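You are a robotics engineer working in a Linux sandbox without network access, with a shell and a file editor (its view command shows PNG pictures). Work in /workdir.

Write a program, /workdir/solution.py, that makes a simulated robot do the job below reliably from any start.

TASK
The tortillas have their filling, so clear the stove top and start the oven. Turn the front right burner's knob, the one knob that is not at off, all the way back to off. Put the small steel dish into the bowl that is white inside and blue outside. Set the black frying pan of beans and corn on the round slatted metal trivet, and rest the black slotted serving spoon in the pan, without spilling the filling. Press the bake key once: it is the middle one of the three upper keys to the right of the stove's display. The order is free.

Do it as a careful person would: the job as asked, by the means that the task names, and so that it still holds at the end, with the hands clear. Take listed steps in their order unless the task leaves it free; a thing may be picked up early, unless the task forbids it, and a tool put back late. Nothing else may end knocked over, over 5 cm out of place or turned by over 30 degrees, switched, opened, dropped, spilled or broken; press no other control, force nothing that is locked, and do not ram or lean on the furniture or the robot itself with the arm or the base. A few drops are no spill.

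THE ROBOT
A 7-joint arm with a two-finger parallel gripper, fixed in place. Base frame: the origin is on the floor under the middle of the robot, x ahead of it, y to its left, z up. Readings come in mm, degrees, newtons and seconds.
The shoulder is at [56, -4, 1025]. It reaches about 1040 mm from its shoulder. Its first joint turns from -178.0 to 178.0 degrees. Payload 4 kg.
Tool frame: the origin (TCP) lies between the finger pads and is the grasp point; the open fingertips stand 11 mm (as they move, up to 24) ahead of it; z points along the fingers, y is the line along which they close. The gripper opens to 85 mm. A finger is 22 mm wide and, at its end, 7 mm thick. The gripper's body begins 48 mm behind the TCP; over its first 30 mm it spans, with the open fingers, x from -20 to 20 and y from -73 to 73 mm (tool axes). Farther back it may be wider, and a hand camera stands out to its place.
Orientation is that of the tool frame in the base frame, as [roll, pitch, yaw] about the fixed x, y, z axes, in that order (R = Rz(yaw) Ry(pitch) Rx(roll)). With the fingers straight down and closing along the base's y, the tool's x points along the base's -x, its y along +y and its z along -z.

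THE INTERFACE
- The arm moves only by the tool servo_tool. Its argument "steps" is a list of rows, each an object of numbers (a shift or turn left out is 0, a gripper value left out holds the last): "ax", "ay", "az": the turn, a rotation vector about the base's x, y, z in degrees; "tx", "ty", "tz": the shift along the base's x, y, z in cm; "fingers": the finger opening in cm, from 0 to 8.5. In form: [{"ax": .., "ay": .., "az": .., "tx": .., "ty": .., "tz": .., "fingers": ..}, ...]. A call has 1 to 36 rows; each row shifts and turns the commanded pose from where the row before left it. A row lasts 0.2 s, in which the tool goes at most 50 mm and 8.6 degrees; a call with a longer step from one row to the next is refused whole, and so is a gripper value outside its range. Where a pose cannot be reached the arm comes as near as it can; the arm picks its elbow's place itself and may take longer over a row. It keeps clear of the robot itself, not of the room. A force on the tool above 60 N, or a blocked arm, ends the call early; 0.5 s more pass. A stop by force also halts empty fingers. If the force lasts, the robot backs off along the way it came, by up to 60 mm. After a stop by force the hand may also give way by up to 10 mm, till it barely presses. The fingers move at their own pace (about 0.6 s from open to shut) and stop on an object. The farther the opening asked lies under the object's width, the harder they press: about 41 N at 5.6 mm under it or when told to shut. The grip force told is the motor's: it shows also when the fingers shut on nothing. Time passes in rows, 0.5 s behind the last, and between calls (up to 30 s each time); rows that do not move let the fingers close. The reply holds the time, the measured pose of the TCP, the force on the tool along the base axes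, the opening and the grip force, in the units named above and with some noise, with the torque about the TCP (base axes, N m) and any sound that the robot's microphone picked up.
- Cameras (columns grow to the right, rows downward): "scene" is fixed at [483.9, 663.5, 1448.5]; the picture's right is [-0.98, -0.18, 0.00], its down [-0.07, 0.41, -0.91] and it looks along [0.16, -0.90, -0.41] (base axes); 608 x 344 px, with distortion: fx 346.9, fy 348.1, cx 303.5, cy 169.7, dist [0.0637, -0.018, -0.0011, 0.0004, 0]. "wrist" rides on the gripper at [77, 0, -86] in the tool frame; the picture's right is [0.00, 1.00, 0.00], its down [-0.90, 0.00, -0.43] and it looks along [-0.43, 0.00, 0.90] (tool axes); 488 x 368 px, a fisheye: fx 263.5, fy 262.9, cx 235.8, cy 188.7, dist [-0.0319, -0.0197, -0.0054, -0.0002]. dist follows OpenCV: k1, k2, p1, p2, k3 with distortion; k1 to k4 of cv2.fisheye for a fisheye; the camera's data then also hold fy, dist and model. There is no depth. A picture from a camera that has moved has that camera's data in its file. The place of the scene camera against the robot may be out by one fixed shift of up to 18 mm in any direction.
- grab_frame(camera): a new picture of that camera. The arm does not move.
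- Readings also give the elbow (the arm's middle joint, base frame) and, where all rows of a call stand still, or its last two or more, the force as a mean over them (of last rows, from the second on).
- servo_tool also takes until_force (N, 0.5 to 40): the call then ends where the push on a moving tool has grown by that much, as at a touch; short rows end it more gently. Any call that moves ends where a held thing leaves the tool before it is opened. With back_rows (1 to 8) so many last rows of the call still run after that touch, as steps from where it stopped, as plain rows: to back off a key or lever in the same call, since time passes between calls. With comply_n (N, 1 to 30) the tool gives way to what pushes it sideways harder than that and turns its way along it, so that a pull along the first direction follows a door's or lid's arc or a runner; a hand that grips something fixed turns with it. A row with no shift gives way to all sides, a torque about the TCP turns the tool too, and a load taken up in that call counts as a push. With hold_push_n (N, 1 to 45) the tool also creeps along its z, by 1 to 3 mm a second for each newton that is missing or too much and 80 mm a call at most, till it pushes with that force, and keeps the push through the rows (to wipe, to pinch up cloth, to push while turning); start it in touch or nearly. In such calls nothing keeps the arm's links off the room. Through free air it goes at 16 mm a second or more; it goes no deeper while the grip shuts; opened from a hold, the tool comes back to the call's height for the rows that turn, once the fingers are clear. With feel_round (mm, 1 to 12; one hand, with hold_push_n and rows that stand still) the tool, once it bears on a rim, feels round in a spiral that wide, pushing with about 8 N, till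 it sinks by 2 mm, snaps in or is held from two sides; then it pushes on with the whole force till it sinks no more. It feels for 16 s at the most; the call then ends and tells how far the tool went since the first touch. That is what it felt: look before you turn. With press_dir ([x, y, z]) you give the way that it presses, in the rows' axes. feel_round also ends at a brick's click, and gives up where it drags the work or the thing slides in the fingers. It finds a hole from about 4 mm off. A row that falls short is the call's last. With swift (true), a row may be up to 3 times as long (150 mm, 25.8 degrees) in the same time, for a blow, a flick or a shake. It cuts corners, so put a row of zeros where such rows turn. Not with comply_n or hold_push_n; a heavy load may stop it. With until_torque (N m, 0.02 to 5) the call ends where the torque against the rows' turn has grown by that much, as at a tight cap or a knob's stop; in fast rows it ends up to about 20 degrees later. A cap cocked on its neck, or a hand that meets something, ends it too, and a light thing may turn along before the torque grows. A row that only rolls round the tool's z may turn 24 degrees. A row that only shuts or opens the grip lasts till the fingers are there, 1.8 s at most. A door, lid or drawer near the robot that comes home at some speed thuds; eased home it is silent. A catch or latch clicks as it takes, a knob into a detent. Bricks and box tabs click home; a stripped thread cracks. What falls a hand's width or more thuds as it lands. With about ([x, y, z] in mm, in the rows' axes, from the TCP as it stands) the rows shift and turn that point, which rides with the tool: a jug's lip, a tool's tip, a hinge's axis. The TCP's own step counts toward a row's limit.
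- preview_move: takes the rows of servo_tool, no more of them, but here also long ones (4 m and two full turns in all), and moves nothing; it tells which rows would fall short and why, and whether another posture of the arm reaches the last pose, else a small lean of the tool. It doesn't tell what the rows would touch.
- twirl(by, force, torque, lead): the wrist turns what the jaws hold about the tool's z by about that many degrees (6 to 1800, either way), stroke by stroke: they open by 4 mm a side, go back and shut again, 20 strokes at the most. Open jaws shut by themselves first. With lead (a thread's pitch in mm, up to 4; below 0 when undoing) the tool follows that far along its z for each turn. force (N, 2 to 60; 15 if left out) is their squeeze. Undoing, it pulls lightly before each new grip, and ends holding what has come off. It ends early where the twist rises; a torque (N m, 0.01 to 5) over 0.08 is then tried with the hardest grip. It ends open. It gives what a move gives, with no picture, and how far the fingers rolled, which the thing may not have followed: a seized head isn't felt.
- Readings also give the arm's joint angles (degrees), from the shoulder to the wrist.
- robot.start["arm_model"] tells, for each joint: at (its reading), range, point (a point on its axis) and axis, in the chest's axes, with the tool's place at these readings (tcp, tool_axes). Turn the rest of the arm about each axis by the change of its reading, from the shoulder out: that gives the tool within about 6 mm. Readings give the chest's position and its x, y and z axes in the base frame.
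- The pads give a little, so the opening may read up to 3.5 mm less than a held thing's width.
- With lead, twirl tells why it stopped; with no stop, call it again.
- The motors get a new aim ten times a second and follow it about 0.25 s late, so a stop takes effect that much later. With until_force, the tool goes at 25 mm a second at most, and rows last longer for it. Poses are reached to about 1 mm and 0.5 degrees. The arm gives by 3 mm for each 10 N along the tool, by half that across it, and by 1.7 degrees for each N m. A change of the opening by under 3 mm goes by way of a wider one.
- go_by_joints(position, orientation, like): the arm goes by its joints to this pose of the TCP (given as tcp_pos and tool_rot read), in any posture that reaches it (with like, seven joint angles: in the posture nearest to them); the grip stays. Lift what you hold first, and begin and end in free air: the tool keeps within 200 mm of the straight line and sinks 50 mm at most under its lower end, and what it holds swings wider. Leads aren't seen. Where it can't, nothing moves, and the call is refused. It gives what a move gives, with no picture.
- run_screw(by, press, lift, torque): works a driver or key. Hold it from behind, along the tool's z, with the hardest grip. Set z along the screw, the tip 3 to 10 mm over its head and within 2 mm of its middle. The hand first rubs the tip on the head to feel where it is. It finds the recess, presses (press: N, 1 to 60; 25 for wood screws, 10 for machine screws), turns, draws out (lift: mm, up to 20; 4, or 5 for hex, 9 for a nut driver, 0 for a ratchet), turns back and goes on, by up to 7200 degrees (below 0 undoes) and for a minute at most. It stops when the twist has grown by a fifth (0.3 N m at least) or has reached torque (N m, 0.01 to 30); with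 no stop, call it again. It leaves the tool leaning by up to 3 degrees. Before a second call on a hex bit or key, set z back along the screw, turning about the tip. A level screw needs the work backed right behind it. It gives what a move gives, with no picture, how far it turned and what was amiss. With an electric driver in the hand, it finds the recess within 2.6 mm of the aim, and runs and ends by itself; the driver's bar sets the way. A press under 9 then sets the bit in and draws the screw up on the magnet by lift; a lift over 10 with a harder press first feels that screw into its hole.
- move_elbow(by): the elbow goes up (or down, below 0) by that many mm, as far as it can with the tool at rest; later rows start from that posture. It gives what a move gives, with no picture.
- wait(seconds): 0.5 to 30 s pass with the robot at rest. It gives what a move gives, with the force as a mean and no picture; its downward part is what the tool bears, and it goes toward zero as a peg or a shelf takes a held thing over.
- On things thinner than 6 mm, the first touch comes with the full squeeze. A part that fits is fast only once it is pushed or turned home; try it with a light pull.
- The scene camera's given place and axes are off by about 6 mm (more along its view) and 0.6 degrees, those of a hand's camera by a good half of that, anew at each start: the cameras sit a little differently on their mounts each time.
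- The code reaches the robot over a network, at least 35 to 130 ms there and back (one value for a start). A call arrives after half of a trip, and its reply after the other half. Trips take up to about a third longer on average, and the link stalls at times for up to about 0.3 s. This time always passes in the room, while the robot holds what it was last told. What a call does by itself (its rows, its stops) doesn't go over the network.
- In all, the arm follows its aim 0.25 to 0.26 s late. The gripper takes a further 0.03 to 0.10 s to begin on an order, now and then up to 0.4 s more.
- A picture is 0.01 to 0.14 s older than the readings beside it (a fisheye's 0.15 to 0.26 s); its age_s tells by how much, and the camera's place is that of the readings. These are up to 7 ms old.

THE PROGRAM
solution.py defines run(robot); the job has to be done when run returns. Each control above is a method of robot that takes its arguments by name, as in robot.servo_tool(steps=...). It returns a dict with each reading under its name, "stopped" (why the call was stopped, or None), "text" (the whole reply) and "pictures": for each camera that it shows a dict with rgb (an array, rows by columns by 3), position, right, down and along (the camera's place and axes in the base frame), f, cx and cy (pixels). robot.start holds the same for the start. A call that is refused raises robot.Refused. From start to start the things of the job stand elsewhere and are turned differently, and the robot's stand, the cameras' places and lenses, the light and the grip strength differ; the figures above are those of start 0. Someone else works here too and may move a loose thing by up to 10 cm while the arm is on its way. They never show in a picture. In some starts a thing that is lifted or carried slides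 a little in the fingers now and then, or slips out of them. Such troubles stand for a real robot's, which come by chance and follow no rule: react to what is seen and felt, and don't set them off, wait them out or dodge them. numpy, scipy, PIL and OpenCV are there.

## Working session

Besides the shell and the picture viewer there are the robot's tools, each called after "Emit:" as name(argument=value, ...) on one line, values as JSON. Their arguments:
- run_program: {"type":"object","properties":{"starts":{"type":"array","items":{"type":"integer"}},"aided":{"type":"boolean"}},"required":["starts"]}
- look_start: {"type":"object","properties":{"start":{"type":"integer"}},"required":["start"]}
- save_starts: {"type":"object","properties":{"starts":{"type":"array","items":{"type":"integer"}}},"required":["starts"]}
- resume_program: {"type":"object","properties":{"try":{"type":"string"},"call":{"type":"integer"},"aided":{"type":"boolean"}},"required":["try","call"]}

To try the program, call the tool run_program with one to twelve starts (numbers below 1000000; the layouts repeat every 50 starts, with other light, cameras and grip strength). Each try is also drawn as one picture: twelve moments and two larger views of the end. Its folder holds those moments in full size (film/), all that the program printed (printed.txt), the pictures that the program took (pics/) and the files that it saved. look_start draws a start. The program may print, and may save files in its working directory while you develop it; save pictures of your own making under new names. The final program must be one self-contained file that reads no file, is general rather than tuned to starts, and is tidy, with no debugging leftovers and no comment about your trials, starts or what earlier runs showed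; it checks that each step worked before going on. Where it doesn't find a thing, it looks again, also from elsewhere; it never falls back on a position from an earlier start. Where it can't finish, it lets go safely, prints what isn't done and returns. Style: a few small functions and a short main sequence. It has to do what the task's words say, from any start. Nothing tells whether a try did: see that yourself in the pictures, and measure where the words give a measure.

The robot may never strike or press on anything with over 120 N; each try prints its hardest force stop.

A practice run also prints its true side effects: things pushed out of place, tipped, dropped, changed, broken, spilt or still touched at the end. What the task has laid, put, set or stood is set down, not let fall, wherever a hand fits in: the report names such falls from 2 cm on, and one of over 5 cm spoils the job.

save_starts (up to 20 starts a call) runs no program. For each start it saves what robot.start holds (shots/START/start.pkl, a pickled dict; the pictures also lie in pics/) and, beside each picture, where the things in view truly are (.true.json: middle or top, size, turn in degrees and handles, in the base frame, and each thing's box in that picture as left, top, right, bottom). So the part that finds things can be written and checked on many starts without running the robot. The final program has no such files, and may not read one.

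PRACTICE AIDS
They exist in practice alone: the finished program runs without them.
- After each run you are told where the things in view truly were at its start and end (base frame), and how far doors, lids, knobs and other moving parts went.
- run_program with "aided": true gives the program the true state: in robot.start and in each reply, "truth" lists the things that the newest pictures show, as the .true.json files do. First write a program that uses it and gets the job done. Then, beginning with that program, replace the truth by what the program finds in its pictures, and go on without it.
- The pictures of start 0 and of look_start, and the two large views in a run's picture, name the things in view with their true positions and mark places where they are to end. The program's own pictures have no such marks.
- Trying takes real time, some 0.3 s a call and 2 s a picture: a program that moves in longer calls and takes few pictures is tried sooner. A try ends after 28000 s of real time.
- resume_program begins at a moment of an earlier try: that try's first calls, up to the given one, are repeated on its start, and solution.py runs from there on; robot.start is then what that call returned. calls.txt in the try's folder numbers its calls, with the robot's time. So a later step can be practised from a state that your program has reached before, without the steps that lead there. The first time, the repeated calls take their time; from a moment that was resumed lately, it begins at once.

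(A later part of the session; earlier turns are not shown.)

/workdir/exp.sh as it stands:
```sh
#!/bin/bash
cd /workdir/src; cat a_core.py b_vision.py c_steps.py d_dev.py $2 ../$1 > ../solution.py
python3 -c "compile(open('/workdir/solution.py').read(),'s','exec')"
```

```bash
cd /workdir && cat src/b_vision.py
```

```text
# ---------------------------------------------------------------- seeing

class View:
    """A picture with its camera, placed in the working frame."""

    def __init__(self, data, frame):
        self.data = data
        self.position = apply(frame, data["position"])
        self.axes = np.array([data["right"], data["down"], data["along"]]) @ frame[:3, :3].T
        red, green, blue = np.log(cv2.GaussianBlur(data["rgb"].astype(np.float32), (0, 0), 0.7) + 12).transpose(2, 0, 1)
        self.white = np.minimum(np.minimum(red, green), blue)
        self.light = np.maximum(np.maximum(red, green), blue)
        tint = blue - np.maximum(red, green)                # it counts as blue only beyond the tint of what is white
        self.blue = np.maximum(tint, np.median(tint[self.white >= np.percentile(self.white, 70)]))
        self.hidden = np.zeros(red.shape, np.uint8)

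    def project(self, points):
        """The columns and rows of points; NaN beyond the rim of the lens."""
        x, y, z = np.moveaxis(((points - self.position) @ self.axes.T).astype(np.float32), -1, 0)
        off_axis = np.hypot(x, y) + 1e-6
        angle, k = np.arctan2(off_axis, z), self.data["dist"]
        if self.data["model"] == "fisheye":
            radius = angle * np.polyval([k[3], k[2], k[1], k[0], 1], angle ** 2)
        else:
            radius = np.tan(angle) * np.polyval([k[4], k[1], k[0], 1], np.tan(angle) ** 2)
        scale = np.where(angle < 1.03, radius / off_axis, np.nan)
        return self.data["cx"] + self.data["f"] * x * scale, self.data["cy"] + self.data["fy"] * y * scale

    def sample(self, image, points):
        """An image's values where the points appear; NaN where they are out of sight."""
        columns, rows = np.nan_to_num(self.project(points), nan=-9)
        return map_coordinates(np.where(self.hidden, np.nan, image), [rows, columns], order=1, cval=np.nan)

    def hide(self, points):
        """Leave out the part of the picture that a thing with these points covers."""
        pixels = np.transpose(self.project(points))
        pixels = pixels[np.isfinite(pixels[:, 0])].round().astype(np.int32)
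        if len(pixels) > 2:
            cv2.fillConvexPoly(self.hidden, cv2.convexHull(pixels), 1)


def edge(corners, normal, spacing):
    """Points along a line, each with the direction in which the picture brightens."""
    lines = [np.linspace(a, b, int(np.linalg.norm(np.subtract(b, a)) / spacing) + 2)
             for a, b in zip(corners, corners[1:])]
    return np.array([[point, normal] for point in np.vstack(lines)], float)


def rim(radius, z, count):
    """The edge of a dark disc."""
    return np.stack([ring(radius, z, count), ring(1, 0, count)], 1)


def mirrored(edges):
    return np.vstack([edges, edges * [1, -1, 1]])


def outline(profile, spacing):
    """The edge of a dark thing that lies along x, from its (x, half width, z) profile."""
    return mirrored(np.vstack([edge([a, b], unit(np.cross(Z, np.subtract(b, a))), spacing)[1:]
                               for a, b in zip(profile, profile[1:])]))


def stripe(middle, along, across, count):
    """Both edges of a dark line, from half its length and half its width."""
    return np.array([[point + side, unit(side)] for point in np.linspace(middle - along, middle + along, count)
                     for side in (across, -across)])


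def placed(places, points):
    """A model's points for each of several places (x, y, z, azimuth)."""
    ahead, left = heading(places[:, None, 3]), heading(places[:, None, 3] + 90)
    return places[:, None, :3] + points[:, :1] * ahead + points[:, 1:2] * left + points[:, 2:] * Z


def grid(centre, spans, steps):
    counts = np.round(np.divide(spans, np.maximum(steps, 1e-9)))
    ranges = [middle + step * np.arange(-count, count + 1) for middle, step, count in zip(centre, steps, counts)]
    return np.stack(np.meshgrid(*ranges), -1).reshape(-1, len(ranges))


class Pattern:
    """The edges by which a thing is known: they show as a rise of about contrast within gap to each side."""

    def __init__(self, edges, gap, contrast, channel="white", either_way=False):
        self.edges, self.gap, self.contrast = np.vstack(edges), gap, contrast
        self.channel, self.either_way = channel, either_way

    def clarity(self, view, places, gap=0.0):
        """How clearly the edges show at each place, up to 1. Those out of sight count as half missing."""
        image, scores = getattr(view, self.channel), []
        points, across = self.edges[:, 0], max(gap, self.gap) * self.edges[:, 1]
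        for some in np.array_split(places, len(places) // 4000 + 1):
            rise = view.sample(image, placed(some, points + across)) - view.sample(image, placed(some, points - across))
            rise = np.tanh((np.abs(rise) if self.either_way else rise) / self.contrast)
            scores.append(2 * np.nansum(rise, 1) / (len(points) + np.isfinite(rise).sum(1)))
        return np.concatenate(scores)

    def fit(self, view, places, steps):
        """Refine the best few of the places, from the given steps down. Gives the best place and its clarity."""
        steps, found = np.array(steps, float), [(np.zeros(4), -1.0)]
        coarse = max(*steps[:3], self.gap)
        scores = self.clarity(view, places, coarse)
        for _ in range(min(4, len(places))):
            place = places[scores.argmax()]
            scores[np.all(np.abs(places - place) <= 3 * steps, axis=1)] = -1
            for part in 0.5 ** np.arange(1, 4 + np.log2(coarse / self.gap)):
                nearby = grid(place, 2 * part * steps, part * steps)
                rated = self.clarity(view, nearby, part * coarse)
                place = nearby[rated.argmax()]
            found.append((place, rated.max()))
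        return max(found, key=lambda choice: choice[1])


# ---------------------------------------------------------------- what the things look like

KNOB = np.array([0.0, 0.0, 838.0])           # where the knob's bar rises from its disc
KNOB_UP, KNOB_OUT = unit([0.13, 0, 0.99]), unit([-0.99, 0, 0.13])
KEY = np.array([588.0, 190.0, 1144.0])
KEY_AXIS = unit([0.98, 0, -0.21])
KEY_UP = np.cross(KEY_AXIS, Y)

# Vessels are (radius, height) profiles, handles are rows of balls (x, y, z, radius).
DISH_R, DISH_H = 42.0, 23.0
DISH = [(0, 0), (26, 0), (35, 10), (DISH_R, DISH_H)]
BOWL_R, BOWL_H = 72.0, 67.0
BOWL = [(0, 8), (27, 8), (44, 19), (57, 34), (66, 51), (BOWL_R, BOWL_H)]
TRIVET_R, TRIVET_H = 90.0, 18.0
TRIVET_Z = COUNTER_Z + TRIVET_H
PAN_R, PAN_H = 156.0, 49.5
PAN = [(0, 15), (115, 15), (140, 25), (PAN_R, PAN_H)]
HANDLE = np.array([[168, 0, 50, 10], [183, 0, 62, 10], [208, 0, 74, 12], [233, 0, 81, 13], [258, 0, 87, 14],
                   [283, 0, 92, 15], [308, 0, 96, 16], [328, 0, 98, 16], [345, 0, 99, 14]], float)
SPOON = np.array([[-155, 0, -7, 12], [-130, 0, -3, 13], [-105, 0, 0, 13], [-70, 0, 6, 12], [-40, 0, 10, 8],
                  [-10, 0, 13, 7], [20, 0, 14, 7], [50, 0, 12, 7], [85, 0, -2, 14], [120, -25, -3, 16],
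                  [120, 25, -3, 16], [155, 0, -3, 17]], float)
SPOON_HEAD_X, SPOON_AXIS_Z = 117.0, 15.0
BURNER = np.array([180.0, 53.0, GRATE_Z])

STOVE = Pattern([edge([[-122, -135, 910], [-122, -800, 910]], X, 25),           # the counter's front
                 edge([[-115, -129, 908], [500, -129, 908]], -Y, 30),           # its end at the stove
                 edge([[60, 299, 959], [470, 299, 959]], -Y, 30),               # the baking sheet
                 edge([[13, 350, 968], [13, 570, 968]], -X, 25),
                 edge([[330, -58, 924], [490, -58, 924]], -Y, 30),              # the right grate
                 edge([[330, 170, 935], [490, 170, 935]], Y, 30)], 2.5, 0.5)
STOVE_WITH_PAN = Pattern([STOVE.edges, rim(PAN_R, PAN_H, 24) + [BURNER, 0 * Z]], 10, 0.5)
DISPLAY = Pattern([edge([middle - half, middle + half], normal, 3) for middle, half, normal in (    # from the bake key
    (67.5 * Y + 15 * KEY_UP, 26 * Y, KEY_UP), (67.5 * Y - 11 * KEY_UP, 26 * Y, -KEY_UP),
    (39 * Y + 2 * KEY_UP, 11 * KEY_UP, -Y), (96 * Y + 2 * KEY_UP, 11 * KEY_UP, Y))], 1, 0.8)
POINTER = stripe(23 * KNOB_OUT + 11.5 * KNOB_UP, 5.5 * KNOB_UP, 1.2 * Y, 12)
BAR = stripe(20 * KNOB_OUT - 15 * KNOB_UP, 7 * KNOB_UP, 6.3 * Y, 10) * [[1], [-1]]
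KNOB_PANEL = Pattern([POINTER + [77.2 * Y, 0 * Y],                              # the next knob and two seams
                      stripe(-13 * KNOB_OUT + 41 * KNOB_UP, 16 * Y, 1.4 * KNOB_UP, 9),
                      stripe(-13 * KNOB_OUT - 30.5 * KNOB_UP - 48 * Y, 12 * Y, 2.5 * KNOB_UP, 7)], 1.2, 0.2)
DISH_DISC = Pattern([rim(DISH_R, DISH_H, 48)], 3, 0.15)
DISH_RIM = Pattern([rim(DISH_R, DISH_H, 72)], 1.5, 0.15, either_way=True)
BOWL_OUTSIDE = Pattern([np.roll(rim(BOWL_R + 1, BOWL_H, 72), 16, 0)[:33]], 1.5, 0.15, "blue")
TRIVET_RIM = Pattern([rim(TRIVET_R, TRIVET_H - 6, 48)], 2, 0.5)
PAN_RIM = Pattern([rim(PAN_R, PAN_H - 2.5, 48)], 4, 0.8, "light")
PAN_GRIP = Pattern([outline([[200, 13, 67], [258, 14.5, 84], [310, 16, 94], [345, 15, 95], [357, 5, 95]], 8)],
                   4, 0.8, "light")
WHOLE_PAN = Pattern([rim(PAN_R, PAN_H - 2.5, 72), PAN_GRIP.edges], 2, 0.8, "light")
GRIP_FROM_SIDE = Pattern([edge([[195, 0, 77], [210, 0, 84], [240, 0, 93], [280, 0, 100], [320, 0, 104]], Z, 10),
                          edge([[195, 0, 59], [230, 0, 69], [270, 0, 76], [320, 0, 82]], -Z, 10),
                          edge([[193, 0, 62], [193, 0, 72]], -X, 1)], 2.5, 0.4, "light")
SPOON_HEAD = Pattern([rim(42, 1, 24)], 8, 0.5)
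SPOON_OUTLINE = np.array([                                                      # from the middle of its head
    [-292, 3, -11], [-285, 11, -11], [-250, 13, -8], [-215, 12.5, -4], [-175, 10, 2], [-162, 6.5, 5], [-75, 6, 9],
    [-54, 9, 3], [-35, 26, 1], [-15, 36.5, 1], [8, 40, 1], [30, 35, 1], [45, 22, 2], [53, 2, 2]])
WHOLE_SPOONS = {roll: Pattern([apply(turn(X, roll), outline(SPOON_OUTLINE, 15))], 2, 0.5)
                for roll in (0, 180, 159, -159)}                                # face up, or on its back
SPOON_TAIL = Pattern([outline(SPOON_OUTLINE[:4] + 250 * X, 6)], 3, 0.3)


def fingertips(opening):
    """The outline of the finger pads as the wrist camera sees them, in the tool frame."""
    half, tip = opening / 2, tip_reach(opening) - 1
    return Pattern([mirrored(edge([[7.7, half, tip], [-13.3, half, tip], [-13.3, half, tip - 30]], -Y, 2.5)),
                    mirrored(edge([[8.7, half + 1, tip], [8.7, half + 5.5, tip]], unit([1, 0, 1]), 0.6)),
                    mirrored(edge([[8.7, half + 6.5, tip - 1], [8.7, half + 6.5, tip - 5]], Y, 2))], 0.5, 0.5)


# ---------------------------------------------------------------- spotting things in a picture

def worktop(near, reach, step, radius=0.0):
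    """Places on the stove top and the counter that have room for a thing of that radius."""
    places = grid([*near[:2], 0, 0], [reach, reach, 0, 0], [step, step, 0, 0])
    x, y = places[:, :2].T
    places[:, 2] = np.where(y > -122, STOVE_Z, COUNTER_Z)
    free = (np.hypot(x - near[0], y - near[1]) < reach) & (x > np.where(y > -122, 12, -122)) & (y < 620)
    for box in FURNITURE[(FURNITURE[:, 4] < 950) & (FURNITURE[:, 5] > 950 - 10 * (radius > 0))]:
        free &= (x < box[0] - radius) | (x > box[1] + radius) | (y < box[2] - radius) | (y > box[3] + radius)
    return places[free]


def turned(places, step):
    return (places[:, None] + np.outer(np.arange(-180, 180, step), [0, 0, 0, 1])).reshape(-1, 4)


def pose_if_clear(place, score, least):
    return standing(place[:3], place[3]) if score > least else None


def light_inside(view, places, radius, z):
    """Those places where nothing within the ring is much darker than what is round it."""
    inside = view.sample(view.white, placed(places, np.vstack([ring(part * radius, z, 8) for part in (0.3, 0.6, 0.8)])))
    outside = view.sample(view.white, placed(places, ring(1.4 * radius, z, 12)))
    dark = inside < np.sort(np.nan_to_num(outside), 1)[:, -4:-3] - 1
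    return places[(dark.sum(1) < 2) & (np.isfinite(inside).sum(1) > 10)]


def spot_stove(view):
    """From anywhere before it; only roughly."""
    steps = [20, 20, 0, 3]
    return pose_if_clear(*STOVE_WITH_PAN.fit(view, grid([400, 0, 0, 0], [300, 450, 0, 90], steps), steps), 0.4)


def measure_stove(view, rough):
    steps = [5, 5, 0, 1]
    places = grid([*rough[:3, 3], azimuth_of(rough[:3, 0])], [40, 40, 0, 6], steps)
    return pose_if_clear(*STOVE.fit(view, places, steps), 0.4)


def measure_fingers(view, opening):
    """How far the fingertips seem to be from their place in the tool frame, and how clearly they show."""
    steps = [2, 2, 2, 0]
    place, score = fingertips(opening).fit(view, grid([0, 0, 0, 0], [12, 12, 12, 0], steps), steps)
    return np.append(place[:3], score)


def spot_dish(view, near, reach):
    places = light_inside(view, worktop(near, reach, 5, 25), DISH_R, DISH_H)
    place, disc = DISH_DISC.fit(view, places, [5, 5, 0, 0])
    steps = [1, 1, 0, 0]
    place, sharp = DISH_RIM.fit(view, grid(place, [9, 9, 0, 0], steps), steps)
    return pose_if_clear(place, (disc + sharp) / 2, 0.55)


def spot_bowl(view, near, reach):
    """Goes by the blue outside under the near half of its rim."""
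    places = light_inside(view, worktop(near, reach, 4, 50), BOWL_R, BOWL_H)
    places[:, 3] = azimuth_of((view.position - places[:, :3]).T)
    return pose_if_clear(*BOWL_OUTSIDE.fit(view, places, [4, 4, 0, 0]), 0.3)


def spot_trivet(view, near, reach):
    return pose_if_clear(*TRIVET_RIM.fit(view, worktop(near, reach, 6, 60), [6, 6, 0, 0]), 0.5)


def spot_spoon(view, near, reach):
    places, steps = worktop(near, reach + 120, 6, 10) + [0, 0, SPOON_AXIS_Z, 0], [6, 6, 0, 2]
    heads = places[np.argsort(-SPOON_HEAD.clarity(view, places))[:150]]
    rough = grid(WHOLE_SPOONS[0].fit(view, turned(heads, 2), steps)[0], [30, 30, 0, 4], steps)
    fits = {roll: pattern.fit(view, rough, steps) for roll, pattern in WHOLE_SPOONS.items()}
    roll = max(fits, key=lambda roll: fits[roll][1] + 0.03 * (roll == 0))
    pose = pose_if_clear(*fits[roll], 0.5)
    return None if pose is None else pose @ shift(-SPOON_HEAD_X * X) @ turn(X, roll)


def spot_pan(view, near, reach):
    places = worktop(near, reach, 10)
    places[:, 2] = np.where(places[:, 1] > -70, GRATE_Z, TRIVET_Z)
    place, _ = PAN_RIM.fit(view, places, [10, 10, 0, 0])
    place, grip = PAN_GRIP.fit(view, turned(place[None], 1), [0, 0, 0, 1])
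    place, score = WHOLE_PAN.fit(view, place[None], [3, 3, 6, 1])
    place[2] = min(GRATE_Z, TRIVET_Z, COUNTER_Z, key=lambda level: abs(level - place[2]))
    return pose_if_clear(place, min(score, grip), 0.42)


def spot_shifted(view, pose, pattern, least):
    """Where a thing is now that had that pose, from a close view of a part of it."""
    steps = [4, 4, 0, 0]
    places = grid([*pose[:3, 3], azimuth_of(pose[:3, 0])], [100, 100, 0, 0], steps)
    return pose_if_clear(*pattern.fit(view, places, steps), least)


def spot_far_trivet(view, trivet):
    """Where a distant camera sees the trivet that had that pose."""
    pixel, steps = np.linalg.norm(view.position - trivet[:3, 3]) / view.data["f"], [8, 8, 0, 0]
    places = grid([*trivet[:3, 3], 0], [140, 140, 0, 0], steps)
    return pose_if_clear(*Pattern([TRIVET_RIM.edges], pixel, 0.5).fit(view, places, steps), 0.48)


def spot_key(view):
    steps = [3, 3, 0, 0]
    return pose_if_clear(*DISPLAY.fit(view, grid([*KEY, 0], [25, 25, 0, 0], steps), steps), 0.6)


def best_turn(view, edges, places, angles):
    """At which of the angles and places the edges on the knob show best, and how clearly."""
    scores = np.array([Pattern([apply(turn(KNOB_OUT, angle), edges)], 1.2, 0.4).clarity(view, places)
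                       for angle in angles])
    angle, place = np.unravel_index(scores.argmax(), scores.shape)
    return angles[angle], places[place], scores.max()


def spot_knob(view):
    """The knob's place and how far it is turned from off, or None."""
    steps = [1, 1, 0, 0]
    place, panel = KNOB_PANEL.fit(view, grid([*KNOB, 0], [14, 14, 0, 0], steps), steps)
    angle, place, score = best_turn(view, POINTER, place[None], np.arange(-10, 190))
    if angle < 45:
        places = grid(place, [0, 2.4, 0, 0], [0, 0.3, 0, 0])
        angle, place, score = best_turn(view, np.vstack([POINTER, BAR]), places, angle + np.arange(-15, 15, 0.5))
    return (place[:3], angle) if min(panel, score) > 0.2 else None


def shows_dish(view, bowl):
    """Whether a grey ring lies in the white bowl."""
    wall, floor = (view.sample(view.white, bowl[:3, 3] + ring(radius, z)) for radius, z in ((64, 50), (36, 28)))
    return np.nanmedian(wall) - np.nanpercentile(floor, 30) > 0.18


def shows_spoon(view, spoon):
    """Whether the end of the spoon's handle is about where that pose has it."""
    steps = [6, 6, 0, 3]
    places = grid([*apply(spoon, SPOON[1, 0] * X), azimuth_of(spoon[:3, 0])], [48, 48, 0, 18], steps)
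    return SPOON_TAIL.fit(view, places, steps)[1] > 0.6
```

```bash
cd /workdir && sed -n 1,330p src/c_steps.py
```

```text
# ---------------------------------------------------------------- looking for things

# For each thing: how it is spotted, from how far and at what slant, and the places to look over.
SEARCHES = {
    "pan": (spot_pan, 380, 0, [[170, 0], [30, -350], [100, -600]]),
    "bowl": (spot_bowl, 300, 40, [[80, -620], [100, -820], [100, -380]]),
    "dish": (spot_dish, 250, 0, [[400, 250], [170, 240], [200, -130], [100, -400], [100, -650]]),
    "spoon": (spot_spoon, 330, 0, [[200, -470], [60, -350], [150, -700], [300, 150]]),
    "trivet": (spot_trivet, 300, 0, [[30, -370], [60, -600], [200, -280]]),
}


def face(arm, place, distance, slant=0, swing=0):
    """Turn the wrist camera on a place, as nearly from that distance and slant as the arm allows."""
    sight = turn(Y, 8 - CAMERA_TILT)[:3, 2]
    options = list(itertools.product((1, 0.85, 1.2), (-25, 0, 25), range(0, 61, 10), (0, 180)))
    poses = [pointing(place, arm.bearing(place) + side, lean + (CAMERA_TILT - 8) * (1 if roll == 0 else -1), roll)
             @ shift(-CAMERA - part * distance * sight) for part, side, lean, roll in options]
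    costs = [abs(lean - slant) + 3 * max(slant - lean, 0) + 0.1 * abs(side - swing) + 30 * abs(part - 1)
             for part, side, lean, _ in options]
    arm.begin([[pose] for pose in poses], 85, np.array(costs))


def sighting(arm, name, near, reach):
    """The thing's pose in a new picture, or None."""
    view = arm.picture()
    for other, points in arm.things.items():
        if not other.startswith(name):
            view.hide(points)
    return SEARCHES[name][0](view, near, reach)


def find(arm, name):
    """Look where the thing was last seen, then over the likely places. Gives its pose as seen from close by."""
    _, distance, slant, places = SEARCHES[name]
    looks = [(np.append(place, COUNTER_Z), 1.3 * distance) for place in places]
    if name in arm.seen:
        looks.insert(0, (arm.seen[name][:3, 3], distance))
    for (lean, swing), (place, away) in itertools.product(((0, 0), (20, 25)), looks):
        for _ in range(3):
            face(arm, place + 30 * Z, away, slant + lean, swing)
            pose = sighting(arm, name, place, 0.9 * away)
            if pose is None:
                break
            if away == distance and np.linalg.norm(pose[:2, 3] - place[:2]) < 30:
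                note(arm, name, pose)
                return pose
            place, away = pose[:3, 3], distance
    raise Trouble(f"the {name} is not to be seen")


def note(arm, name, pose):
    """Remember where a thing is, and keep clear of it if it stands tall."""
    arm.seen[name] = pose
    if name == "bowl":
        arm.things["bowl"] = apply(pose, shell(BOWL, 4))
    if name == "pan":
        arm.things["pan"] = apply(pose, shell(PAN, 8))
        arm.things["pan handle"] = apply(pose, np.vstack(surfaces(HANDLE)))
        if arm.spoon_in_pan is not None:
            arm.things["pan spoon"] = apply(pose @ arm.spoon_in_pan, np.vstack(surfaces(SPOON)))


def check_same_place(arm, name, before, now, slack=15):
    """Break off if a thing seems to be moved, unless a closer look has already found it in its place after all."""
    place = arm.seen[name][:3, 3]
    disproved = any(np.linalg.norm(place - old) < 10 for old in arm.alarms)
    if now is not None and np.linalg.norm(now[:2, 3] - before[:2, 3]) > slack and not disproved:
        arm.alarms.append(place)
        raise Trouble(f"the {name} seems to have been moved")


def check_unmoved(arm, name, elsewhere):
    """A last look from where the hand is, or from elsewhere if that shows nothing."""
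    here, before = arm.aim, arm.seen[name]
    now = sighting(arm, name, before[:3, 3], 120)
    if now is None:
        arm.move(elsewhere)
        now = sighting(arm, name, before[:3, 3], 120)
        arm.move(here, touch=6)
    check_same_place(arm, name, before, now)


def check_pan_unmoved(arm, pattern=WHOLE_PAN, least=0.35):
    check_same_place(arm, "pan", arm.seen["pan"], spot_shifted(arm.picture(), arm.seen["pan"], pattern, least))


# ---------------------------------------------------------------- the kitchen

def survey(arm, rough, views):
    """The stove's pose, measured from above where it roughly is; None if its edges are not there."""
    for slant, y in views:
        face(arm, apply(rough, [150, y, STOVE_Z]), 500, slant)
        stove = measure_stove(arm.picture(), rough)
        if stove is not None:
            return stove
    return None


def find_stove(arm):
    """Look ahead and to both sides till the stove is made out and a closer look bears that out."""
    for tilt, azimuth in itertools.product((20, 30), (0, 30, -30)):
        arm.begin([[pointing(arm.shoulder + 270 * heading(azimuth) + 300 * Z, azimuth, tilt, 180)]], 85)
        rough = spot_stove(arm.picture())
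        stove = None if rough is None else survey(arm, rough, [(10, 0), (30, 0)])
        if stove is not None:
            return arm.work_in(stove)
    raise Trouble("the stove is not to be seen")


def calibrate_camera(arm):
    """Tell how the wrist camera sits on its mount, from the fingertips seen against the counter."""
    find(arm, "pan")
    arm.grip(50)
    fits = []
    for y, slant in ((-250, 0), (-400, 0), (-650, 20), (-750, 40)):
        face(arm, [130, y, COUNTER_Z], 280, slant)
        fits.append(measure_fingers(arm.view("wrist", arm.pose), arm.opening))
    offsets, scores = np.split(np.array(fits), [3], axis=1)
    if scores.max() < 0.35:
        raise Trouble("the fingertips are not to be seen")
    arm.camera_error = -np.median(offsets[scores[:, 0] > 0.85 * scores.max()], 0)


def survey_kitchen(arm):
    stove = survey(arm, np.eye(4), itertools.product((10, 30), (0, -100, 100)))
    if stove is None:
        raise Trouble("the edges of the stove are not to be seen")
    arm.work_in(stove)


# ---------------------------------------------------------------- taking and putting

def approach(grasp, gap, aside=0.0):
    """The path of a grasp: over the thing, before it, next to it, at it; then eased aside and lifted."""
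    near = grasp @ shift(-gap * Z)
    return [shift(90 * Z) @ near, near @ shift(-60 * Z), near, grasp,
            shift(aside + 6 * Z) @ grasp, shift(aside + 100 * Z) @ grasp]


def pinch(arm, grasp, on_wall=False):
    """Go in and shut the fingers. Returns whether they hold something."""
    if arm.move(grasp, touch=6) and np.linalg.norm(arm.aim[:3, 3] - grasp[:3, 3]) > 11:
        return False
    if on_wall:                                     # nearly shut, they get farther down a vessel's wall
        arm.grip(11)
        arm.press(unit(grasp[2, 1] * grasp[:3, 1] - Z), 3)
    arm.grip(0)
    return arm.opening > 1.5


def misses(arm, name):
    """How often a pinch has missed the thing where it lies now."""
    return sum(np.linalg.norm(place - arm.seen[name][:3, 3]) < 25 for place in arm.missed_at)


def pick(arm, name, paths, costs, opening):
    """Take a thing along the best of the paths, after a miss along another. Returns that path's number."""
    if misses(arm, name):
        costs = costs + np.random.default_rng(len(arm.missed_at)).uniform(0, 25, len(costs))
    arm.grip(opening)
    number = arm.begin(paths, opening, costs)
    over, before, near, grasp, eased, lifted = paths[number]
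    arm.way_out = [before, over]
    arm.move(before)
    if arm.move(near, touch=6):
        raise Trouble("the fingers met something on the way down")
    check_unmoved(arm, name, before)
    if not pinch(arm, grasp, on_wall=name == "dish"):
        arm.missed_at.append(arm.seen[name][:3, 3])
        arm.grip(opening)
        raise Trouble(f"the fingers missed the {name}")
    arm.way_out, arm.taken_from = [], (lifted, shift(-6 * Z) @ eased)
    arm.move(eased, lifted, step=15)
    check_grip(arm)
    return number


def riding(in_hand, balls):
    """A held thing's balls in the tool frame."""
    return np.c_[apply(in_hand, balls[:, :3]), balls[:, 3]]


def check_grip(arm):
    if arm.opening < 1.5:
        arm.taken_from, arm.held = None, NOTHING
        raise Trouble("the fingers are empty")


def put(arm, over, rest, opening, slack, early=20):
    """Lower the held thing from over its place till it rests, let go and draw back."""
    arm.way_out = [over]
    if arm.move(shift(-slack * Z) @ rest, touch=2.5) and arm.aim[2, 3] > rest[2, 3] + early:
        raise Trouble("something is in the way below")
    arm.grip(opening)
    arm.way_out, arm.taken_from, arm.held = [], None, NOTHING
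    arm.move(arm.aim @ shift(-25 * Z), step=10)
    arm.move(over)


def withdraw(arm):
    """Get the hand into free air, and put back what it still holds."""
    way, arm.way_out = arm.way_out, []
    arm.move(*way)
    if arm.taken_from is not None and arm.opening > 1.5:
        over, grasp = arm.taken_from
        arm.travel(over, arm.plan([[over, grasp]], arm.opening)[1])
        put(arm, over, grasp, arm.opening + 15, 6, np.inf)
    arm.taken_from, arm.held = None, NOTHING


# ---------------------------------------------------------------- the knob

def at_knob(knob, tilt, right, up, back=0.0):
    """Fingers down before the knob, their tips offset from the middle of its bar; higher up, farther out."""
    out = np.interp(up, [8, 60, 190], [3, 25, 35]) + back
    return pointing(knob - right * Y + up * KNOB_UP - out * X, 0, tilt, 180) @ shift([14, 0, -24])


def find_knob(arm, tilt):
    """The knob's place and how far it is turned from off."""
    arm.move(at_knob(KNOB, tilt, 0, 60))
    arm.grip(56)
    for right, up in ((0, 60), (0, 45), (10, 80), (-10, 80)):
        arm.move(at_knob(KNOB, tilt, right, up))
        found = spot_knob(arm.picture())
        if found is not None:
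            return found
    raise Trouble("the knob is not to be seen")


def push_knob(arm, knob, tilt, angle):
    """Push the right end of the bar down with the shut fingers."""
    arc = [at_knob(knob, tilt, 7.5 + 14 * np.cos(a) + 6 * np.sin(a), 6 * np.cos(a) - 14 * np.sin(a))
           for a in np.radians(np.linspace(max(80 - angle, 0), 75, 6))]
    arm.grip(0)
    arm.move(at_knob(knob, tilt, 21, 40), shift(8 * KNOB_UP) @ arc[0])
    arm.move(*arc, touch=15)
    arm.move(at_knob(knob, tilt, 20, 0, 4), at_knob(knob, tilt, 20, 40))


def pinch_knob(arm, knob, tilt):
    """Shut the fingers on the bar, which sets it upright, and ease it on till its stop is felt."""
    arm.move(at_knob(knob, tilt, 0, 40))
    arm.move(at_knob(knob, tilt, 0, 8, 3), at_knob(knob, tilt, 0, -14), touch=8)
    arm.grip(7)
    for _ in range(8):
        if arm.load()[1] @ KNOB_OUT > 0.14:
            break
        arm.move(shift(knob) @ turn(KNOB_OUT, -0.5) @ shift(-knob) @ arm.aim)
    arm.grip(56)
    arm.move(at_knob(knob, tilt, 0, -12, 6), at_knob(knob, tilt, 0, 40), step=10)


def turn_knob_off(arm):
    find(arm, "pan")
    tilts = np.array([4, 8, 12, 16, 20])
    paths = [[at_knob(KNOB, tilt, 0, up) for up in (190, 60, 8, -14)] for tilt in tilts]
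    number = arm.begin(paths, 50, 2 * tilts)
    arm.way_out, tilt, pinches = paths[number][1::-1], tilts[number], 0
    for _ in range(7):
        knob, angle = find_knob(arm, tilt)
        if pinches and angle < (1.5 if pinches < 3 else 3):
            return withdraw(arm)
        if angle < 28:
            pinch_knob(arm, knob, tilt)
            pinches += 1
        else:
            push_knob(arm, knob, tilt, angle)
    raise Trouble("the knob is not at off")


# ---------------------------------------------------------------- the dish

def rim_pinch(side, lean, flare=28, deeper=0.0):
    """A tool pose in the dish's frame that pinches its rim, leaning along the wall, camera up."""
    return (turn(Z, side) @ shift([-DISH_R, 0, DISH_H]) @ turn(Y, -flare) @ shift(-deeper * Z)
            @ turn(X, lean + 180) @ turn(Z, -90 * np.sign(lean)) @ shift(-13 * Z))


def pick_dish(arm, dish):
    """Pinch the dish's rim and lift it. Returns the dish's pose in the tool frame."""
    asides = np.vstack([0 * Z, ring(12, 0, 8)])                 # out from under the baking sheet's rim
    aside = asides[arm.gaps(dish[:3, 3] + asides + 55 * Z, 0.0).round().argmax()]
    options = list(itertools.product(range(-180, 180, 10), (-50, -42, -35, 35, 42, 50), (28, 18)))
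    paths = [approach(dish @ rim_pinch(*option), 40, aside) for option in options]
    costs = np.array([abs(abs(lean) - 42) + 2 * (28 - flare) for _, lean, flare in options])
    side, lean, _ = options[pick(arm, "dish", paths, costs, 22)]
    in_hand = np.linalg.inv(rim_pinch(side, lean, deeper=4.0))
    arm.held = riding(in_hand, np.c_[ring(DISH_R - 12, DISH_H / 2, 8), np.full(8, 16)])
    return in_hand


def ways_into_bowl(arm, bowl, in_hand):
    """Paths that bring the held dish down into the bowl, and what each costs."""
    centre, wall = bowl[:3, 3], np.array(BOWL, float)
    points = apply(in_hand, shell(DISH, 10))
    paths, costs = [], []
    for swing, tilt, roll in itertools.product((-15, 0, 15), range(25, 65, 5), range(-50, 51, 10)):
        pose = pointing([0, 0, 0], arm.bearing(centre) + swing, tilt, roll)
        slope = np.degrees(np.arccos((pose @ in_hand)[2, 2]))
        for ahead in (0, 8) if slope < 36 else ():
            centred = shift(ahead * heading(arm.bearing(centre)) - apply(pose @ in_hand, DISH_H / 2 * Z)) @ pose
            spots = apply(centred, points)
            height = (np.interp(np.hypot(spots[:, 0], spots[:, 1]), *wall.T) - spots[:, 2]).max()
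            for spare in (0, 8, 16):
                paths.append([shift(centre + (height + up) * Z) @ centred for up in (90, spare)])
                costs.append(2 * (height + 2 * spare) + 0.5 * slope)
    return paths, np.array(costs)


def dish_is_in_bowl(arm):
    bowl = find(arm, "bowl")
    face(arm, bowl[:3, 3] + 30 * Z, 280)
    return shows_dish(arm.picture(), bowl)


def dish_into_bowl(arm):
    if dish_is_in_bowl(arm):
        return
    find(arm, "pan")
    in_hand = pick_dish(arm, find(arm, "dish"))
    paths, costs = ways_into_bowl(arm, find(arm, "bowl"), in_hand)
    number, posture = arm.plan(paths, 10, costs)
    over, rest = paths[number]
    arm.travel(over, posture)
    check_grip(arm)
    put(arm, over, rest, 16, 4)
```

```bash
cd /workdir && sed -n 331,620p src/c_steps.py; cat src/d_dev.py
```

```text
    if not dish_is_in_bowl(arm):
        raise Trouble("the dish is not in the bowl")


# ---------------------------------------------------------------- the spoon

SPOON_GRIPS = SPOON[[0, 1, 2, 4, 5, 6], :3]         # places that stay clear of the pan's rim
SPOON_BALANCE_X = -10.0
SPOON_AT_REST = shift([35, 0, 22]) @ turn(Y, 4) @ shift([-SPOON_HEAD_X, 0, SPOON_AXIS_Z])     # head on the filling


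def pick_spoon(arm, spoon):
    """Pinch the spoon as near its balance as there is room, and lift it. Returns its pose in the tool frame."""
    level = standing(spoon[:3, 3], azimuth_of(spoon[:3, 0]))
    if misses(arm, "spoon") % 2:                    # it may lie the other way up than it seems
        spoon = spoon @ turn(X, 180)
    grasps, costs = [], []
    for along, across, roll in itertools.product(range(-50, 51, 10), range(-40, 41, 8), (0, 180)):
        facing = standing([0, 0, 0], azimuth_of(spoon[:3, 0])) @ turn(X, across) @ pointing([0, 0, 0], 0, along, roll)
        for grip, back in itertools.product(SPOON_GRIPS, (14, 20)):
            grasps.append(shift(apply(spoon, grip)) @ facing @ shift(-back * Z))
            costs.append(0.3 * abs(along) + 1.5 * abs(across) + 10 * back + 0.6 * abs(grip[0] - SPOON_BALANCE_X))
    number = pick(arm, "spoon", [approach(grasp, 50) for grasp in grasps], np.array(costs), 40)
    arm.held = riding(np.linalg.inv(grasps[number]) @ spoon, SPOON)
    return np.linalg.inv(grasps[number]) @ level


def spoon_is_in_pan(arm):
    """Whether its handle sticks out over the rim where it was laid."""
    pan = find(arm, "pan")
    if arm.spoon_in_pan is not None:
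        spoon = pan @ arm.spoon_in_pan
        for slant, swing in ((0, 0), (30, 25), (30, -25)):
            face(arm, apply(spoon, SPOON[1, :3]), 280, slant, swing)
            if shows_spoon(arm.picture(), spoon):
                return True
    return False


def spoon_into_pan(arm):
    if spoon_is_in_pan(arm):
        return
    in_hand = pick_spoon(arm, find(arm, "spoon"))
    arm.spoon_in_pan = None
    arm.forget("pan spoon")
    pan, sides = arm.seen["pan"], np.arange(-30, 76, 15)
    rests = [pan @ turn(Z, side) @ SPOON_AT_REST @ np.linalg.inv(in_hand) for side in sides]
    number, posture = arm.plan([[shift(130 * Z) @ rest, rest] for rest in rests], 25, 0.5 * np.abs(sides - 45))
    over = shift(130 * Z) @ rests[number]
    arm.travel(over, posture)
    check_grip(arm)
    check_pan_unmoved(arm)
    put(arm, over, rests[number], arm.opening + 13, 18, 25)
    arm.spoon_in_pan = turn(Z, sides[number]) @ SPOON_AT_REST
    if not spoon_is_in_pan(arm):
        raise Trouble("the spoon is not in the pan")


# ---------------------------------------------------------------- the pan

HOOK = np.array([257.0, 0.0, 87.0])          # where the handle is held
HOOKED, LOOSE = 37.0, 62.0                   # rolls of the hand at which it bears the handle and is free of it
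GIVE = 5.5                                   # how far the wrist rolls back under the load
PAN_MIDDLE, PAN_WEIGHT = np.array([38.0, 0.0, 25.0]), 16.0


def hook(pan, roll, back=0.0, up=0.0):
    """The open hand lying level across the pan's handle, its fingers rolled up from level by that angle.

    The pan is too heavy for a pinch. Rolled to HOOKED, one finger bears the handle from below and
    the other holds its end down.
    """
    return shift(up * Z) @ pan @ shift(HOOK + (8 - back) * Y) @ turn(Y, -roll) @ pointing([0, 0, 0], 90, 90)


def carry_poses(pan, goal):
    """The pan's poses on its way, at the height from which it starts or at which it ends."""
    start, end = (shift((max(pan[2, 3], goal[2, 3]) - pose[2, 3]) * Z) @ pose for pose in (pan, goal))
    return [start] + between(start, end, np.linalg.norm(end[:3, 3] - start[:3, 3]) / 5.5 + 1e-3, 361)


def carry_path(pan, goal):
    return ([hook(pan, LOOSE, 45, 90), hook(pan, LOOSE, 45), hook(pan, LOOSE)]
            + [hook(pose, HOOKED, up=35) for pose in carry_poses(pan, goal)]
            + [hook(goal, HOOKED), hook(goal, LOOSE), hook(goal, LOOSE, 42), hook(goal, LOOSE, 42, 90)])


def on_trivet(arm, handle):
    """The pan's pose on the trivet with its handle toward that azimuth, its rim clear of the bowl."""
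    centre = arm.seen["trivet"][:3, 3] - 8 * heading(handle)
    if "bowl" in arm.seen:
        away = centre - arm.seen["bowl"][:3, 3]
        centre = centre + np.clip(PAN_R + BOWL_R + 6 - np.linalg.norm(away), 0, 30) * unit(away)
    return standing(centre + TRIVET_H * Z, handle)


def plan_carry(arm, pan, twists):
    """How far to turn the pan where it stands, its pose on the trivet and the posture to begin in."""
    options, paths, costs = [], [], []
    for twist, handle in itertools.product(twists, range(-170, -60, 5)):
        goal = on_trivet(arm, handle)
        overhang = max(0, FURNITURE[0, 0] - apply(goal, HANDLE[-1, :3])[0])
        options.append((twist, goal))
        paths.append(carry_path(pan @ turn(Z, twist), goal))
        costs.append(abs(twist) + 30 * (twist != 0) + 0.2 * overhang)
    in_hand = np.linalg.inv(hook(np.eye(4), HOOKED))
    burdens = np.outer([0] * 3 + [1] * 8 + [0] * 3, np.append(apply(in_hand, PAN_MIDDLE), PAN_WEIGHT))
    arm.forget("pan", "pan handle", "pan spoon")
    try:
        number, posture = arm.plan(paths, 85, np.array(costs), riding(in_hand, HANDLE[-2:]), burdens)
    finally:
        note(arm, "pan", pan)
    return *options[number], posture


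def twist_pan(arm, pan, twist):
    """Turn the pan where it stands, by its handle pinched from above."""
    options = list(itertools.product((0, 15, 30), (0, 180)))
    paths = []
    for tilt, roll in options:
        grasp = shift(HOOK) @ pointing([0, 0, 0], 0, tilt, roll) @ shift(-8 * Z)
        arc = [pan @ turn(Z, part) @ grasp for part in np.linspace(0, twist, 7)]
        paths.append([shift(90 * Z) @ arc[0]] + arc + [shift(90 * Z) @ arc[-1]])
    arm.grip(65)
    arm.forget("pan handle")
    try:
        number, posture = arm.plan(paths, 65, np.array([tilt for tilt, _ in options]))
    finally:
        note(arm, "pan", pan)
    path = paths[number]
    arm.travel(path[0], posture)
    check_pan_unmoved(arm)
    try:
        if not pinch(arm, path[1]):
            raise Trouble("the fingers missed the pan's handle")
        arm.move(*path[2:-1], step=10)
    finally:
        arm.grip(65)
        arm.move(shift(90 * Z) @ arm.aim)


def weight_borne(arm):
    return -arm.load()[0][2]


def reach_round_handle(arm, pan, posture):
    arm.grip(85)
    arm.travel(hook(pan, LOOSE, 45, 90), posture)
    arm.way_out = [hook(pan, LOOSE, 45, 90)]
    if arm.move(hook(pan, LOOSE, 45), touch=5):
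        raise Trouble("the hand met something on the way down")
    arm.way_out.insert(0, arm.aim)
    check_pan_unmoved(arm, GRIP_FROM_SIDE, 0)
    if arm.move(hook(pan, LOOSE), touch=5):
        raise Trouble("the fingers met the pan's handle on the way in")
    arm.way_out = []


def set_pan_down(arm, pan):
    """Lower the hooked pan to that pose, ease the hook and draw the hand out."""
    arm.move(hook(pan, HOOKED - GIVE), step=5)
    arm.move(hook(pan, HOOKED), angle=1)
    arm.move(hook(pan, LOOSE), angle=3)
    for _ in range(3):
        if weight_borne(arm) > 3:
            pan = shift(-6 * Z) @ pan
            arm.move(hook(pan, LOOSE), step=3)
    arm.move(hook(pan, LOOSE, 42), hook(pan, LOOSE, 42, 90), step=15)
    note(arm, "pan", pan)


def watch_trivet(arm, pan):
    """Where the fixed camera sees the trivet, past the hand and the pan."""
    view, margin = arm.view("scene"), [0, 0, 0, 10]
    for points in surfaces(hand_balls(arm.opening) + margin):
        view.hide(apply(arm.pose, points))
    view.hide(apply(pan, shell(PAN, 20) * 1.07))
    view.hide(apply(pan, np.vstack(surfaces(HANDLE + margin))))
    return spot_far_trivet(view, arm.seen["trivet"])


def carry_pan(arm, pan, goal, posture):
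    """Carry the pan to its goal, while the fixed camera watches the trivet. After trouble, bring it back."""
    watched = watch_trivet(arm, pan)
    trivet, slack = (arm.seen["trivet"], 70) if watched is None else (watched, 25)
    reach_round_handle(arm, pan, posture)
    rest, way_back = pan, []
    try:
        arm.move(hook(pan, HOOKED), angle=3)
        arm.move(hook(pan, HOOKED - GIVE, up=8), angle=1)
        for pose in carry_poses(pan, goal):
            arm.move(hook(pose, HOOKED - GIVE, up=38), step=12 if way_back else 6, angle=2)
            way_back.insert(0, arm.aim)
            if weight_borne(arm) < 0.6 * PAN_WEIGHT:
                raise Trouble("the pan does not hang in the hand")
            check_same_place(arm, "trivet", trivet, watch_trivet(arm, shift(35 * Z) @ pose), slack)
        rest, way_back = goal, []
    finally:
        arm.move(*way_back, step=12, angle=2)
        set_pan_down(arm, rest)


def pan_is_on_trivet(arm):
    pan = find(arm, "pan")
    return ("trivet" in arm.seen and pan[2, 3] == TRIVET_Z
            and np.linalg.norm(pan[:2, 3] - on_trivet(arm, azimuth_of(pan[:3, 0]))[:2, 3]) < 25)


def pan_onto_trivet(arm):
    if pan_is_on_trivet(arm):
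        return
    find(arm, "trivet")
    twist, goal, posture = plan_carry(arm, arm.seen["pan"], (0, -20, -10, 10, 15, 20, 25, 30, 35, 40))
    if twist:
        twist_pan(arm, arm.seen["pan"], twist)
        find(arm, "pan")
        find(arm, "trivet")
        _, goal, posture = plan_carry(arm, arm.seen["pan"], (0,))
    carry_pan(arm, arm.seen["pan"], goal, posture)
    if not pan_is_on_trivet(arm):
        raise Trouble("the pan is not on the trivet")


# ---------------------------------------------------------------- the key

def at_key(key, gap, swing, tilt, roll):
    """The shut fingers held askew, so that one corner of their tips stands before the key."""
    pose = pointing(key - gap * KEY_AXIS, swing, tilt, roll)
    return pose @ shift(-np.sign(KEY_AXIS @ pose[:3, :3]) * [10.5, 7, 24])


def find_key(arm, slant):
    arm.grip(50)
    for gap in (45, 70, 100):
        arm.move(at_key(KEY, gap, *slant))
        key = spot_key(arm.picture())
        if key is not None:
            return key[:3, 3]
    raise Trouble("the display is not to be seen")


def press_bake_key(arm):
    if arm.key_touched:
        raise Trouble("the key may have been pressed, and is not pressed again")
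    options = list(itertools.product((18, -18, 26, -26), (60, 68), (0, 180)))
    paths = [[at_key(KEY, gap, *slant) for gap in (110, 12, -15)] for slant in options]
    costs = np.array([abs(swing) + tilt + roll / 10 for swing, tilt, roll in options])
    number, posture = arm.plan(paths, 0, costs, touching=1)
    slant = options[number]
    arm.travel(paths[number][0], posture)
    arm.way_out = paths[number][:1]
    key = find_key(arm, slant)
    arm.grip(0)
    arm.move(at_key(key, 9, *slant))
    arm.key_touched = True
    heard = arm.press(KEY_AXIS, 6)
    arm.key_touched = "click" in heard
    arm.move(at_key(key, 25, *slant))
    withdraw(arm)
    if not arm.key_touched:
        raise Trouble("the key did not click")


# ---------------------------------------------------------------- the job

def attempt(arm, step, tries=8):
    """Do a step, beginning it anew after trouble. Returns whether it is done."""
    for _ in range(tries):
        try:
            withdraw(arm)
            step(arm)
            return True
        except Trouble as trouble:
            print(f"{step.__name__}: {trouble}")
    return False


def run(robot):
    arm = Arm(robot)
    placings = [dish_into_bowl, spoon_into_pan, pan_onto_trivet]
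    left = steps = [turn_knob_off, *placings, press_bake_key]
    if all(attempt(arm, step) for step in (find_stove, calibrate_camera, survey_kitchen)):
        left = [step for step in steps if not attempt(arm, step)]
        # Once more: what failed is tried again, and what was placed is checked.
        left = [step for step in steps if step in left + placings and not attempt(arm, step, 3)]
    attempt(arm, withdraw)
    print("Not done: " + ", ".join(step.__name__ for step in left) if left else "All done.")


# ---- development only: logging and picture store
import pickle as _pk, sys as _sys
np.set_printoptions(suppress=True, precision=1, linewidth=200)
_LOG=open('log.txt','w'); _PICS=[]; _TRUTH={}; _NEW={}; _R=[]
def wrap(a): return (a+180)%360-180
def _log(*a): print(*a,file=_LOG,flush=True)
def _where():
    f=_sys._getframe(2); n=[]
    while f and f.f_code.co_name not in('run','_run0','attempt'):
        if not f.f_code.co_name.startswith(('_','<')): n.append(f'{f.f_code.co_name}:{f.f_lineno}')
        f=f.f_back
    return '<'.join(n[:7])
def _P(r):
    p=shift(r['tcp_pos']); p[:3,:3]=Rotation.from_euler('xyz',r['tool_rot'],degrees=True).as_matrix(); return p
def _c(t): return np.array(t.get('centre',t.get('top')),float)
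class _Rob:
    def __init__(s,r): s._r=r; s.start=r.start; s.Refused=r.Refused; s.n=0; s.arm=None; s._t(r.start); _R.append(s)
    def _t(s,r):
        if r.get('pictures'): _NEW.clear()
        for t in r.get('truth') or []:
            o=_TRUTH.get(t['name'])
            if o and s.arm and np.linalg.norm(_c(o)-_c(t))>6 and s.arm.taken_from is None and not any(k in _where() for k in('carry_pan','twist_pan')):
                B=np.linalg.inv(s.arm.to_base); _log('## MOVED',t['name'],apply(B,_c(o)),apply(B,_c(t)),o.get('yaw'),t.get('yaw'),t.get('tilt'),'call',s.n)
            _TRUTH[t['name']]=_NEW[t['name']]=t
    def __getattr__(s,name):
        def call(**k):
            s.n+=1
            try: r=getattr(s._r,name)(**k)
            except s.Refused as e: _log(s.n,name,'REFUSED',e,{a:np.round(b).tolist() for a,b in k.items() if a!='steps'},_where()); raise
            s._t(r); A=s.arm; B=A.to_base
            if name=='grab_frame':
                _PICS.append(dict(n=s.n,where=_where(),cam=k['camera'],data=r['pictures'][k['camera']],to_base=B.copy(),tcp=A.pose,w=A.opening,truth=dict(_NEW) if r.get('truth') else None,known=dict(_TRUTH),err=A.camera_error.copy(),held=A.held,things={a:b[::3] for a,b in A.things.items()},seen=dict(A.seen)))
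                _log(s.n,'PIC',len(_PICS)-1,k['camera'],np.array(r['tcp_pos'])-A.reading['tcp_pos'] if 'tcp_pos' in r else '',_where())
            elif 'tcp_pos' in r:
                known={'stopped','text','clock','tcp_pos','tool_rot','force','moment','gripper_width','grasp_force','joint angles','elbow',"joints allow a turn about the tool's z of",'chest position','chest axes','truth','pictures','mean force','stops so far'}
                _log(s.n,name[:5],'t%.0f'%r['clock'],apply(np.linalg.inv(B),r['tcp_pos']),'e',*[v.round(0).astype(int) for v in difference(A.aim,np.linalg.inv(B)@_P(r))] if name=='wait' else '','F',np.array(r['force'])@B[:3,:3],'M',np.round(np.array(r['moment'])@B[:3,:3],2).tolist(),'w',r['gripper_width'],r['grasp_force'],'q',np.round(r['joint angles']).astype(int),(r['stopped'] or '')[:70],{a:b for a,b in r.items() if a not in known and not a.startswith('stopped in')} or '',_where())
            return r
        return call
def _tinit(s,*a): Exception.__init__(s,*a); _log('## TROUBLE',*a,'call',_R[0].n,_where())
Trouble.__init__=_tinit
_init0=Arm.__init__
def _init(s,robot): robot.arm=s; _init0(s,robot)
Arm.__init__=_init
_NAMES=dict(spot_dish='small steel dish',spot_bowl='leftover bowl',spot_trivet='trivet',spot_far_trivet='trivet',spot_spoon='black slotted spoon',spot_pan='frying pan',spot_shifted='frying pan',spot_key='bake key',spot_stove='front right burner knob',measure_stove='front right burner knob')
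def _err(fn,place):
    t=_TRUTH.get(_NAMES.get(fn))
    if not t: return ''
    B=_R[0].arm.to_base; c=apply(np.linalg.inv(B),_c(t)); a0=azimuth_of(B[:3,0]); az=place[3]
    if 'stove' in fn: az=round(azimuth_of(-np.array(t['axis']))/45)*45-a0
    if fn=='spot_spoon': az=azimuth_of(c-apply(np.linalg.inv(B),t['handles'][0])); c=c+117*heading(az)
    if t['name']=='frying pan': a=t['yaw']-a0; c=apply(standing(c,a),[-98,0,-53]); az=a-5.5
    return 'err %.1f %.1f %.1f'%(*(place[:2]-c[:2]),wrap(place[3]-az))
_pic0=pose_if_clear
def pose_if_clear(place,score,least):
    fn=_sys._getframe(1).f_code.co_name
    _log('#S',fn,'pic',len(_PICS)-1,'%.2f'%score,'ok' if score>least else 'NO',*['%.1f'%v for v in place],_err(fn,place)); return _pic0(place,score,least)
def _wrap(fn):
    f0=globals()[fn]
    def _f(*a):
        r=f0(*a); _log('#S',fn,'pic',len(_PICS)-1,r,*([_TRUTH.get('front right burner knob',{}).get('now')] if 'knob' in fn else [])); return r
    globals()[fn]=_f
for _n in('spot_knob','shows_dish','shows_spoon','measure_fingers'): _wrap(_n)
_run0=run
def run(robot):
    try: _run0(_Rob(robot))
    finally: _pk.dump(_PICS,open('pics.pkl','wb'))
```

```bash
cd /workdir && ./exp.sh x11.py && tail -20 solution.py
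```

```text
    globals()[fn]=_f
for _n in('spot_knob','shows_dish','shows_spoon','measure_fingers'): _wrap(_n)
_run0=run
def run(robot):
    try: _run0(_Rob(robot))
    finally: _pk.dump(_PICS,open('pics.pkl','wb'))
# experiment: the bowl is not where it was seen on the first try
_ways0=ways_into_bowl; _FAKED=[]
def ways_into_bowl(arm,bowl,in_hand):
    if not _FAKED:
        r=np.random.default_rng(int(abs(arm.robot.start['tcp_pos'][0]*977))); d=r.uniform(30,100)*heading(r.uniform(0,360))
        _FAKED.append(d); print('fake',d.round()); bowl=shift(d)@bowl; note(arm,'bowl',bowl)
    return _ways0(arm,bowl,in_hand)
_put0=put
def put(arm,over,rest,opening,slack,early=20):
    if early==20: arm.picture()
    return _put0(arm,over,rest,opening,slack,early)
def _run0(robot):
    arm=Arm(robot)
    print([attempt(arm,s) for s in(find_stove,calibrate_camera,survey_kitchen,dish_into_bowl)])
```

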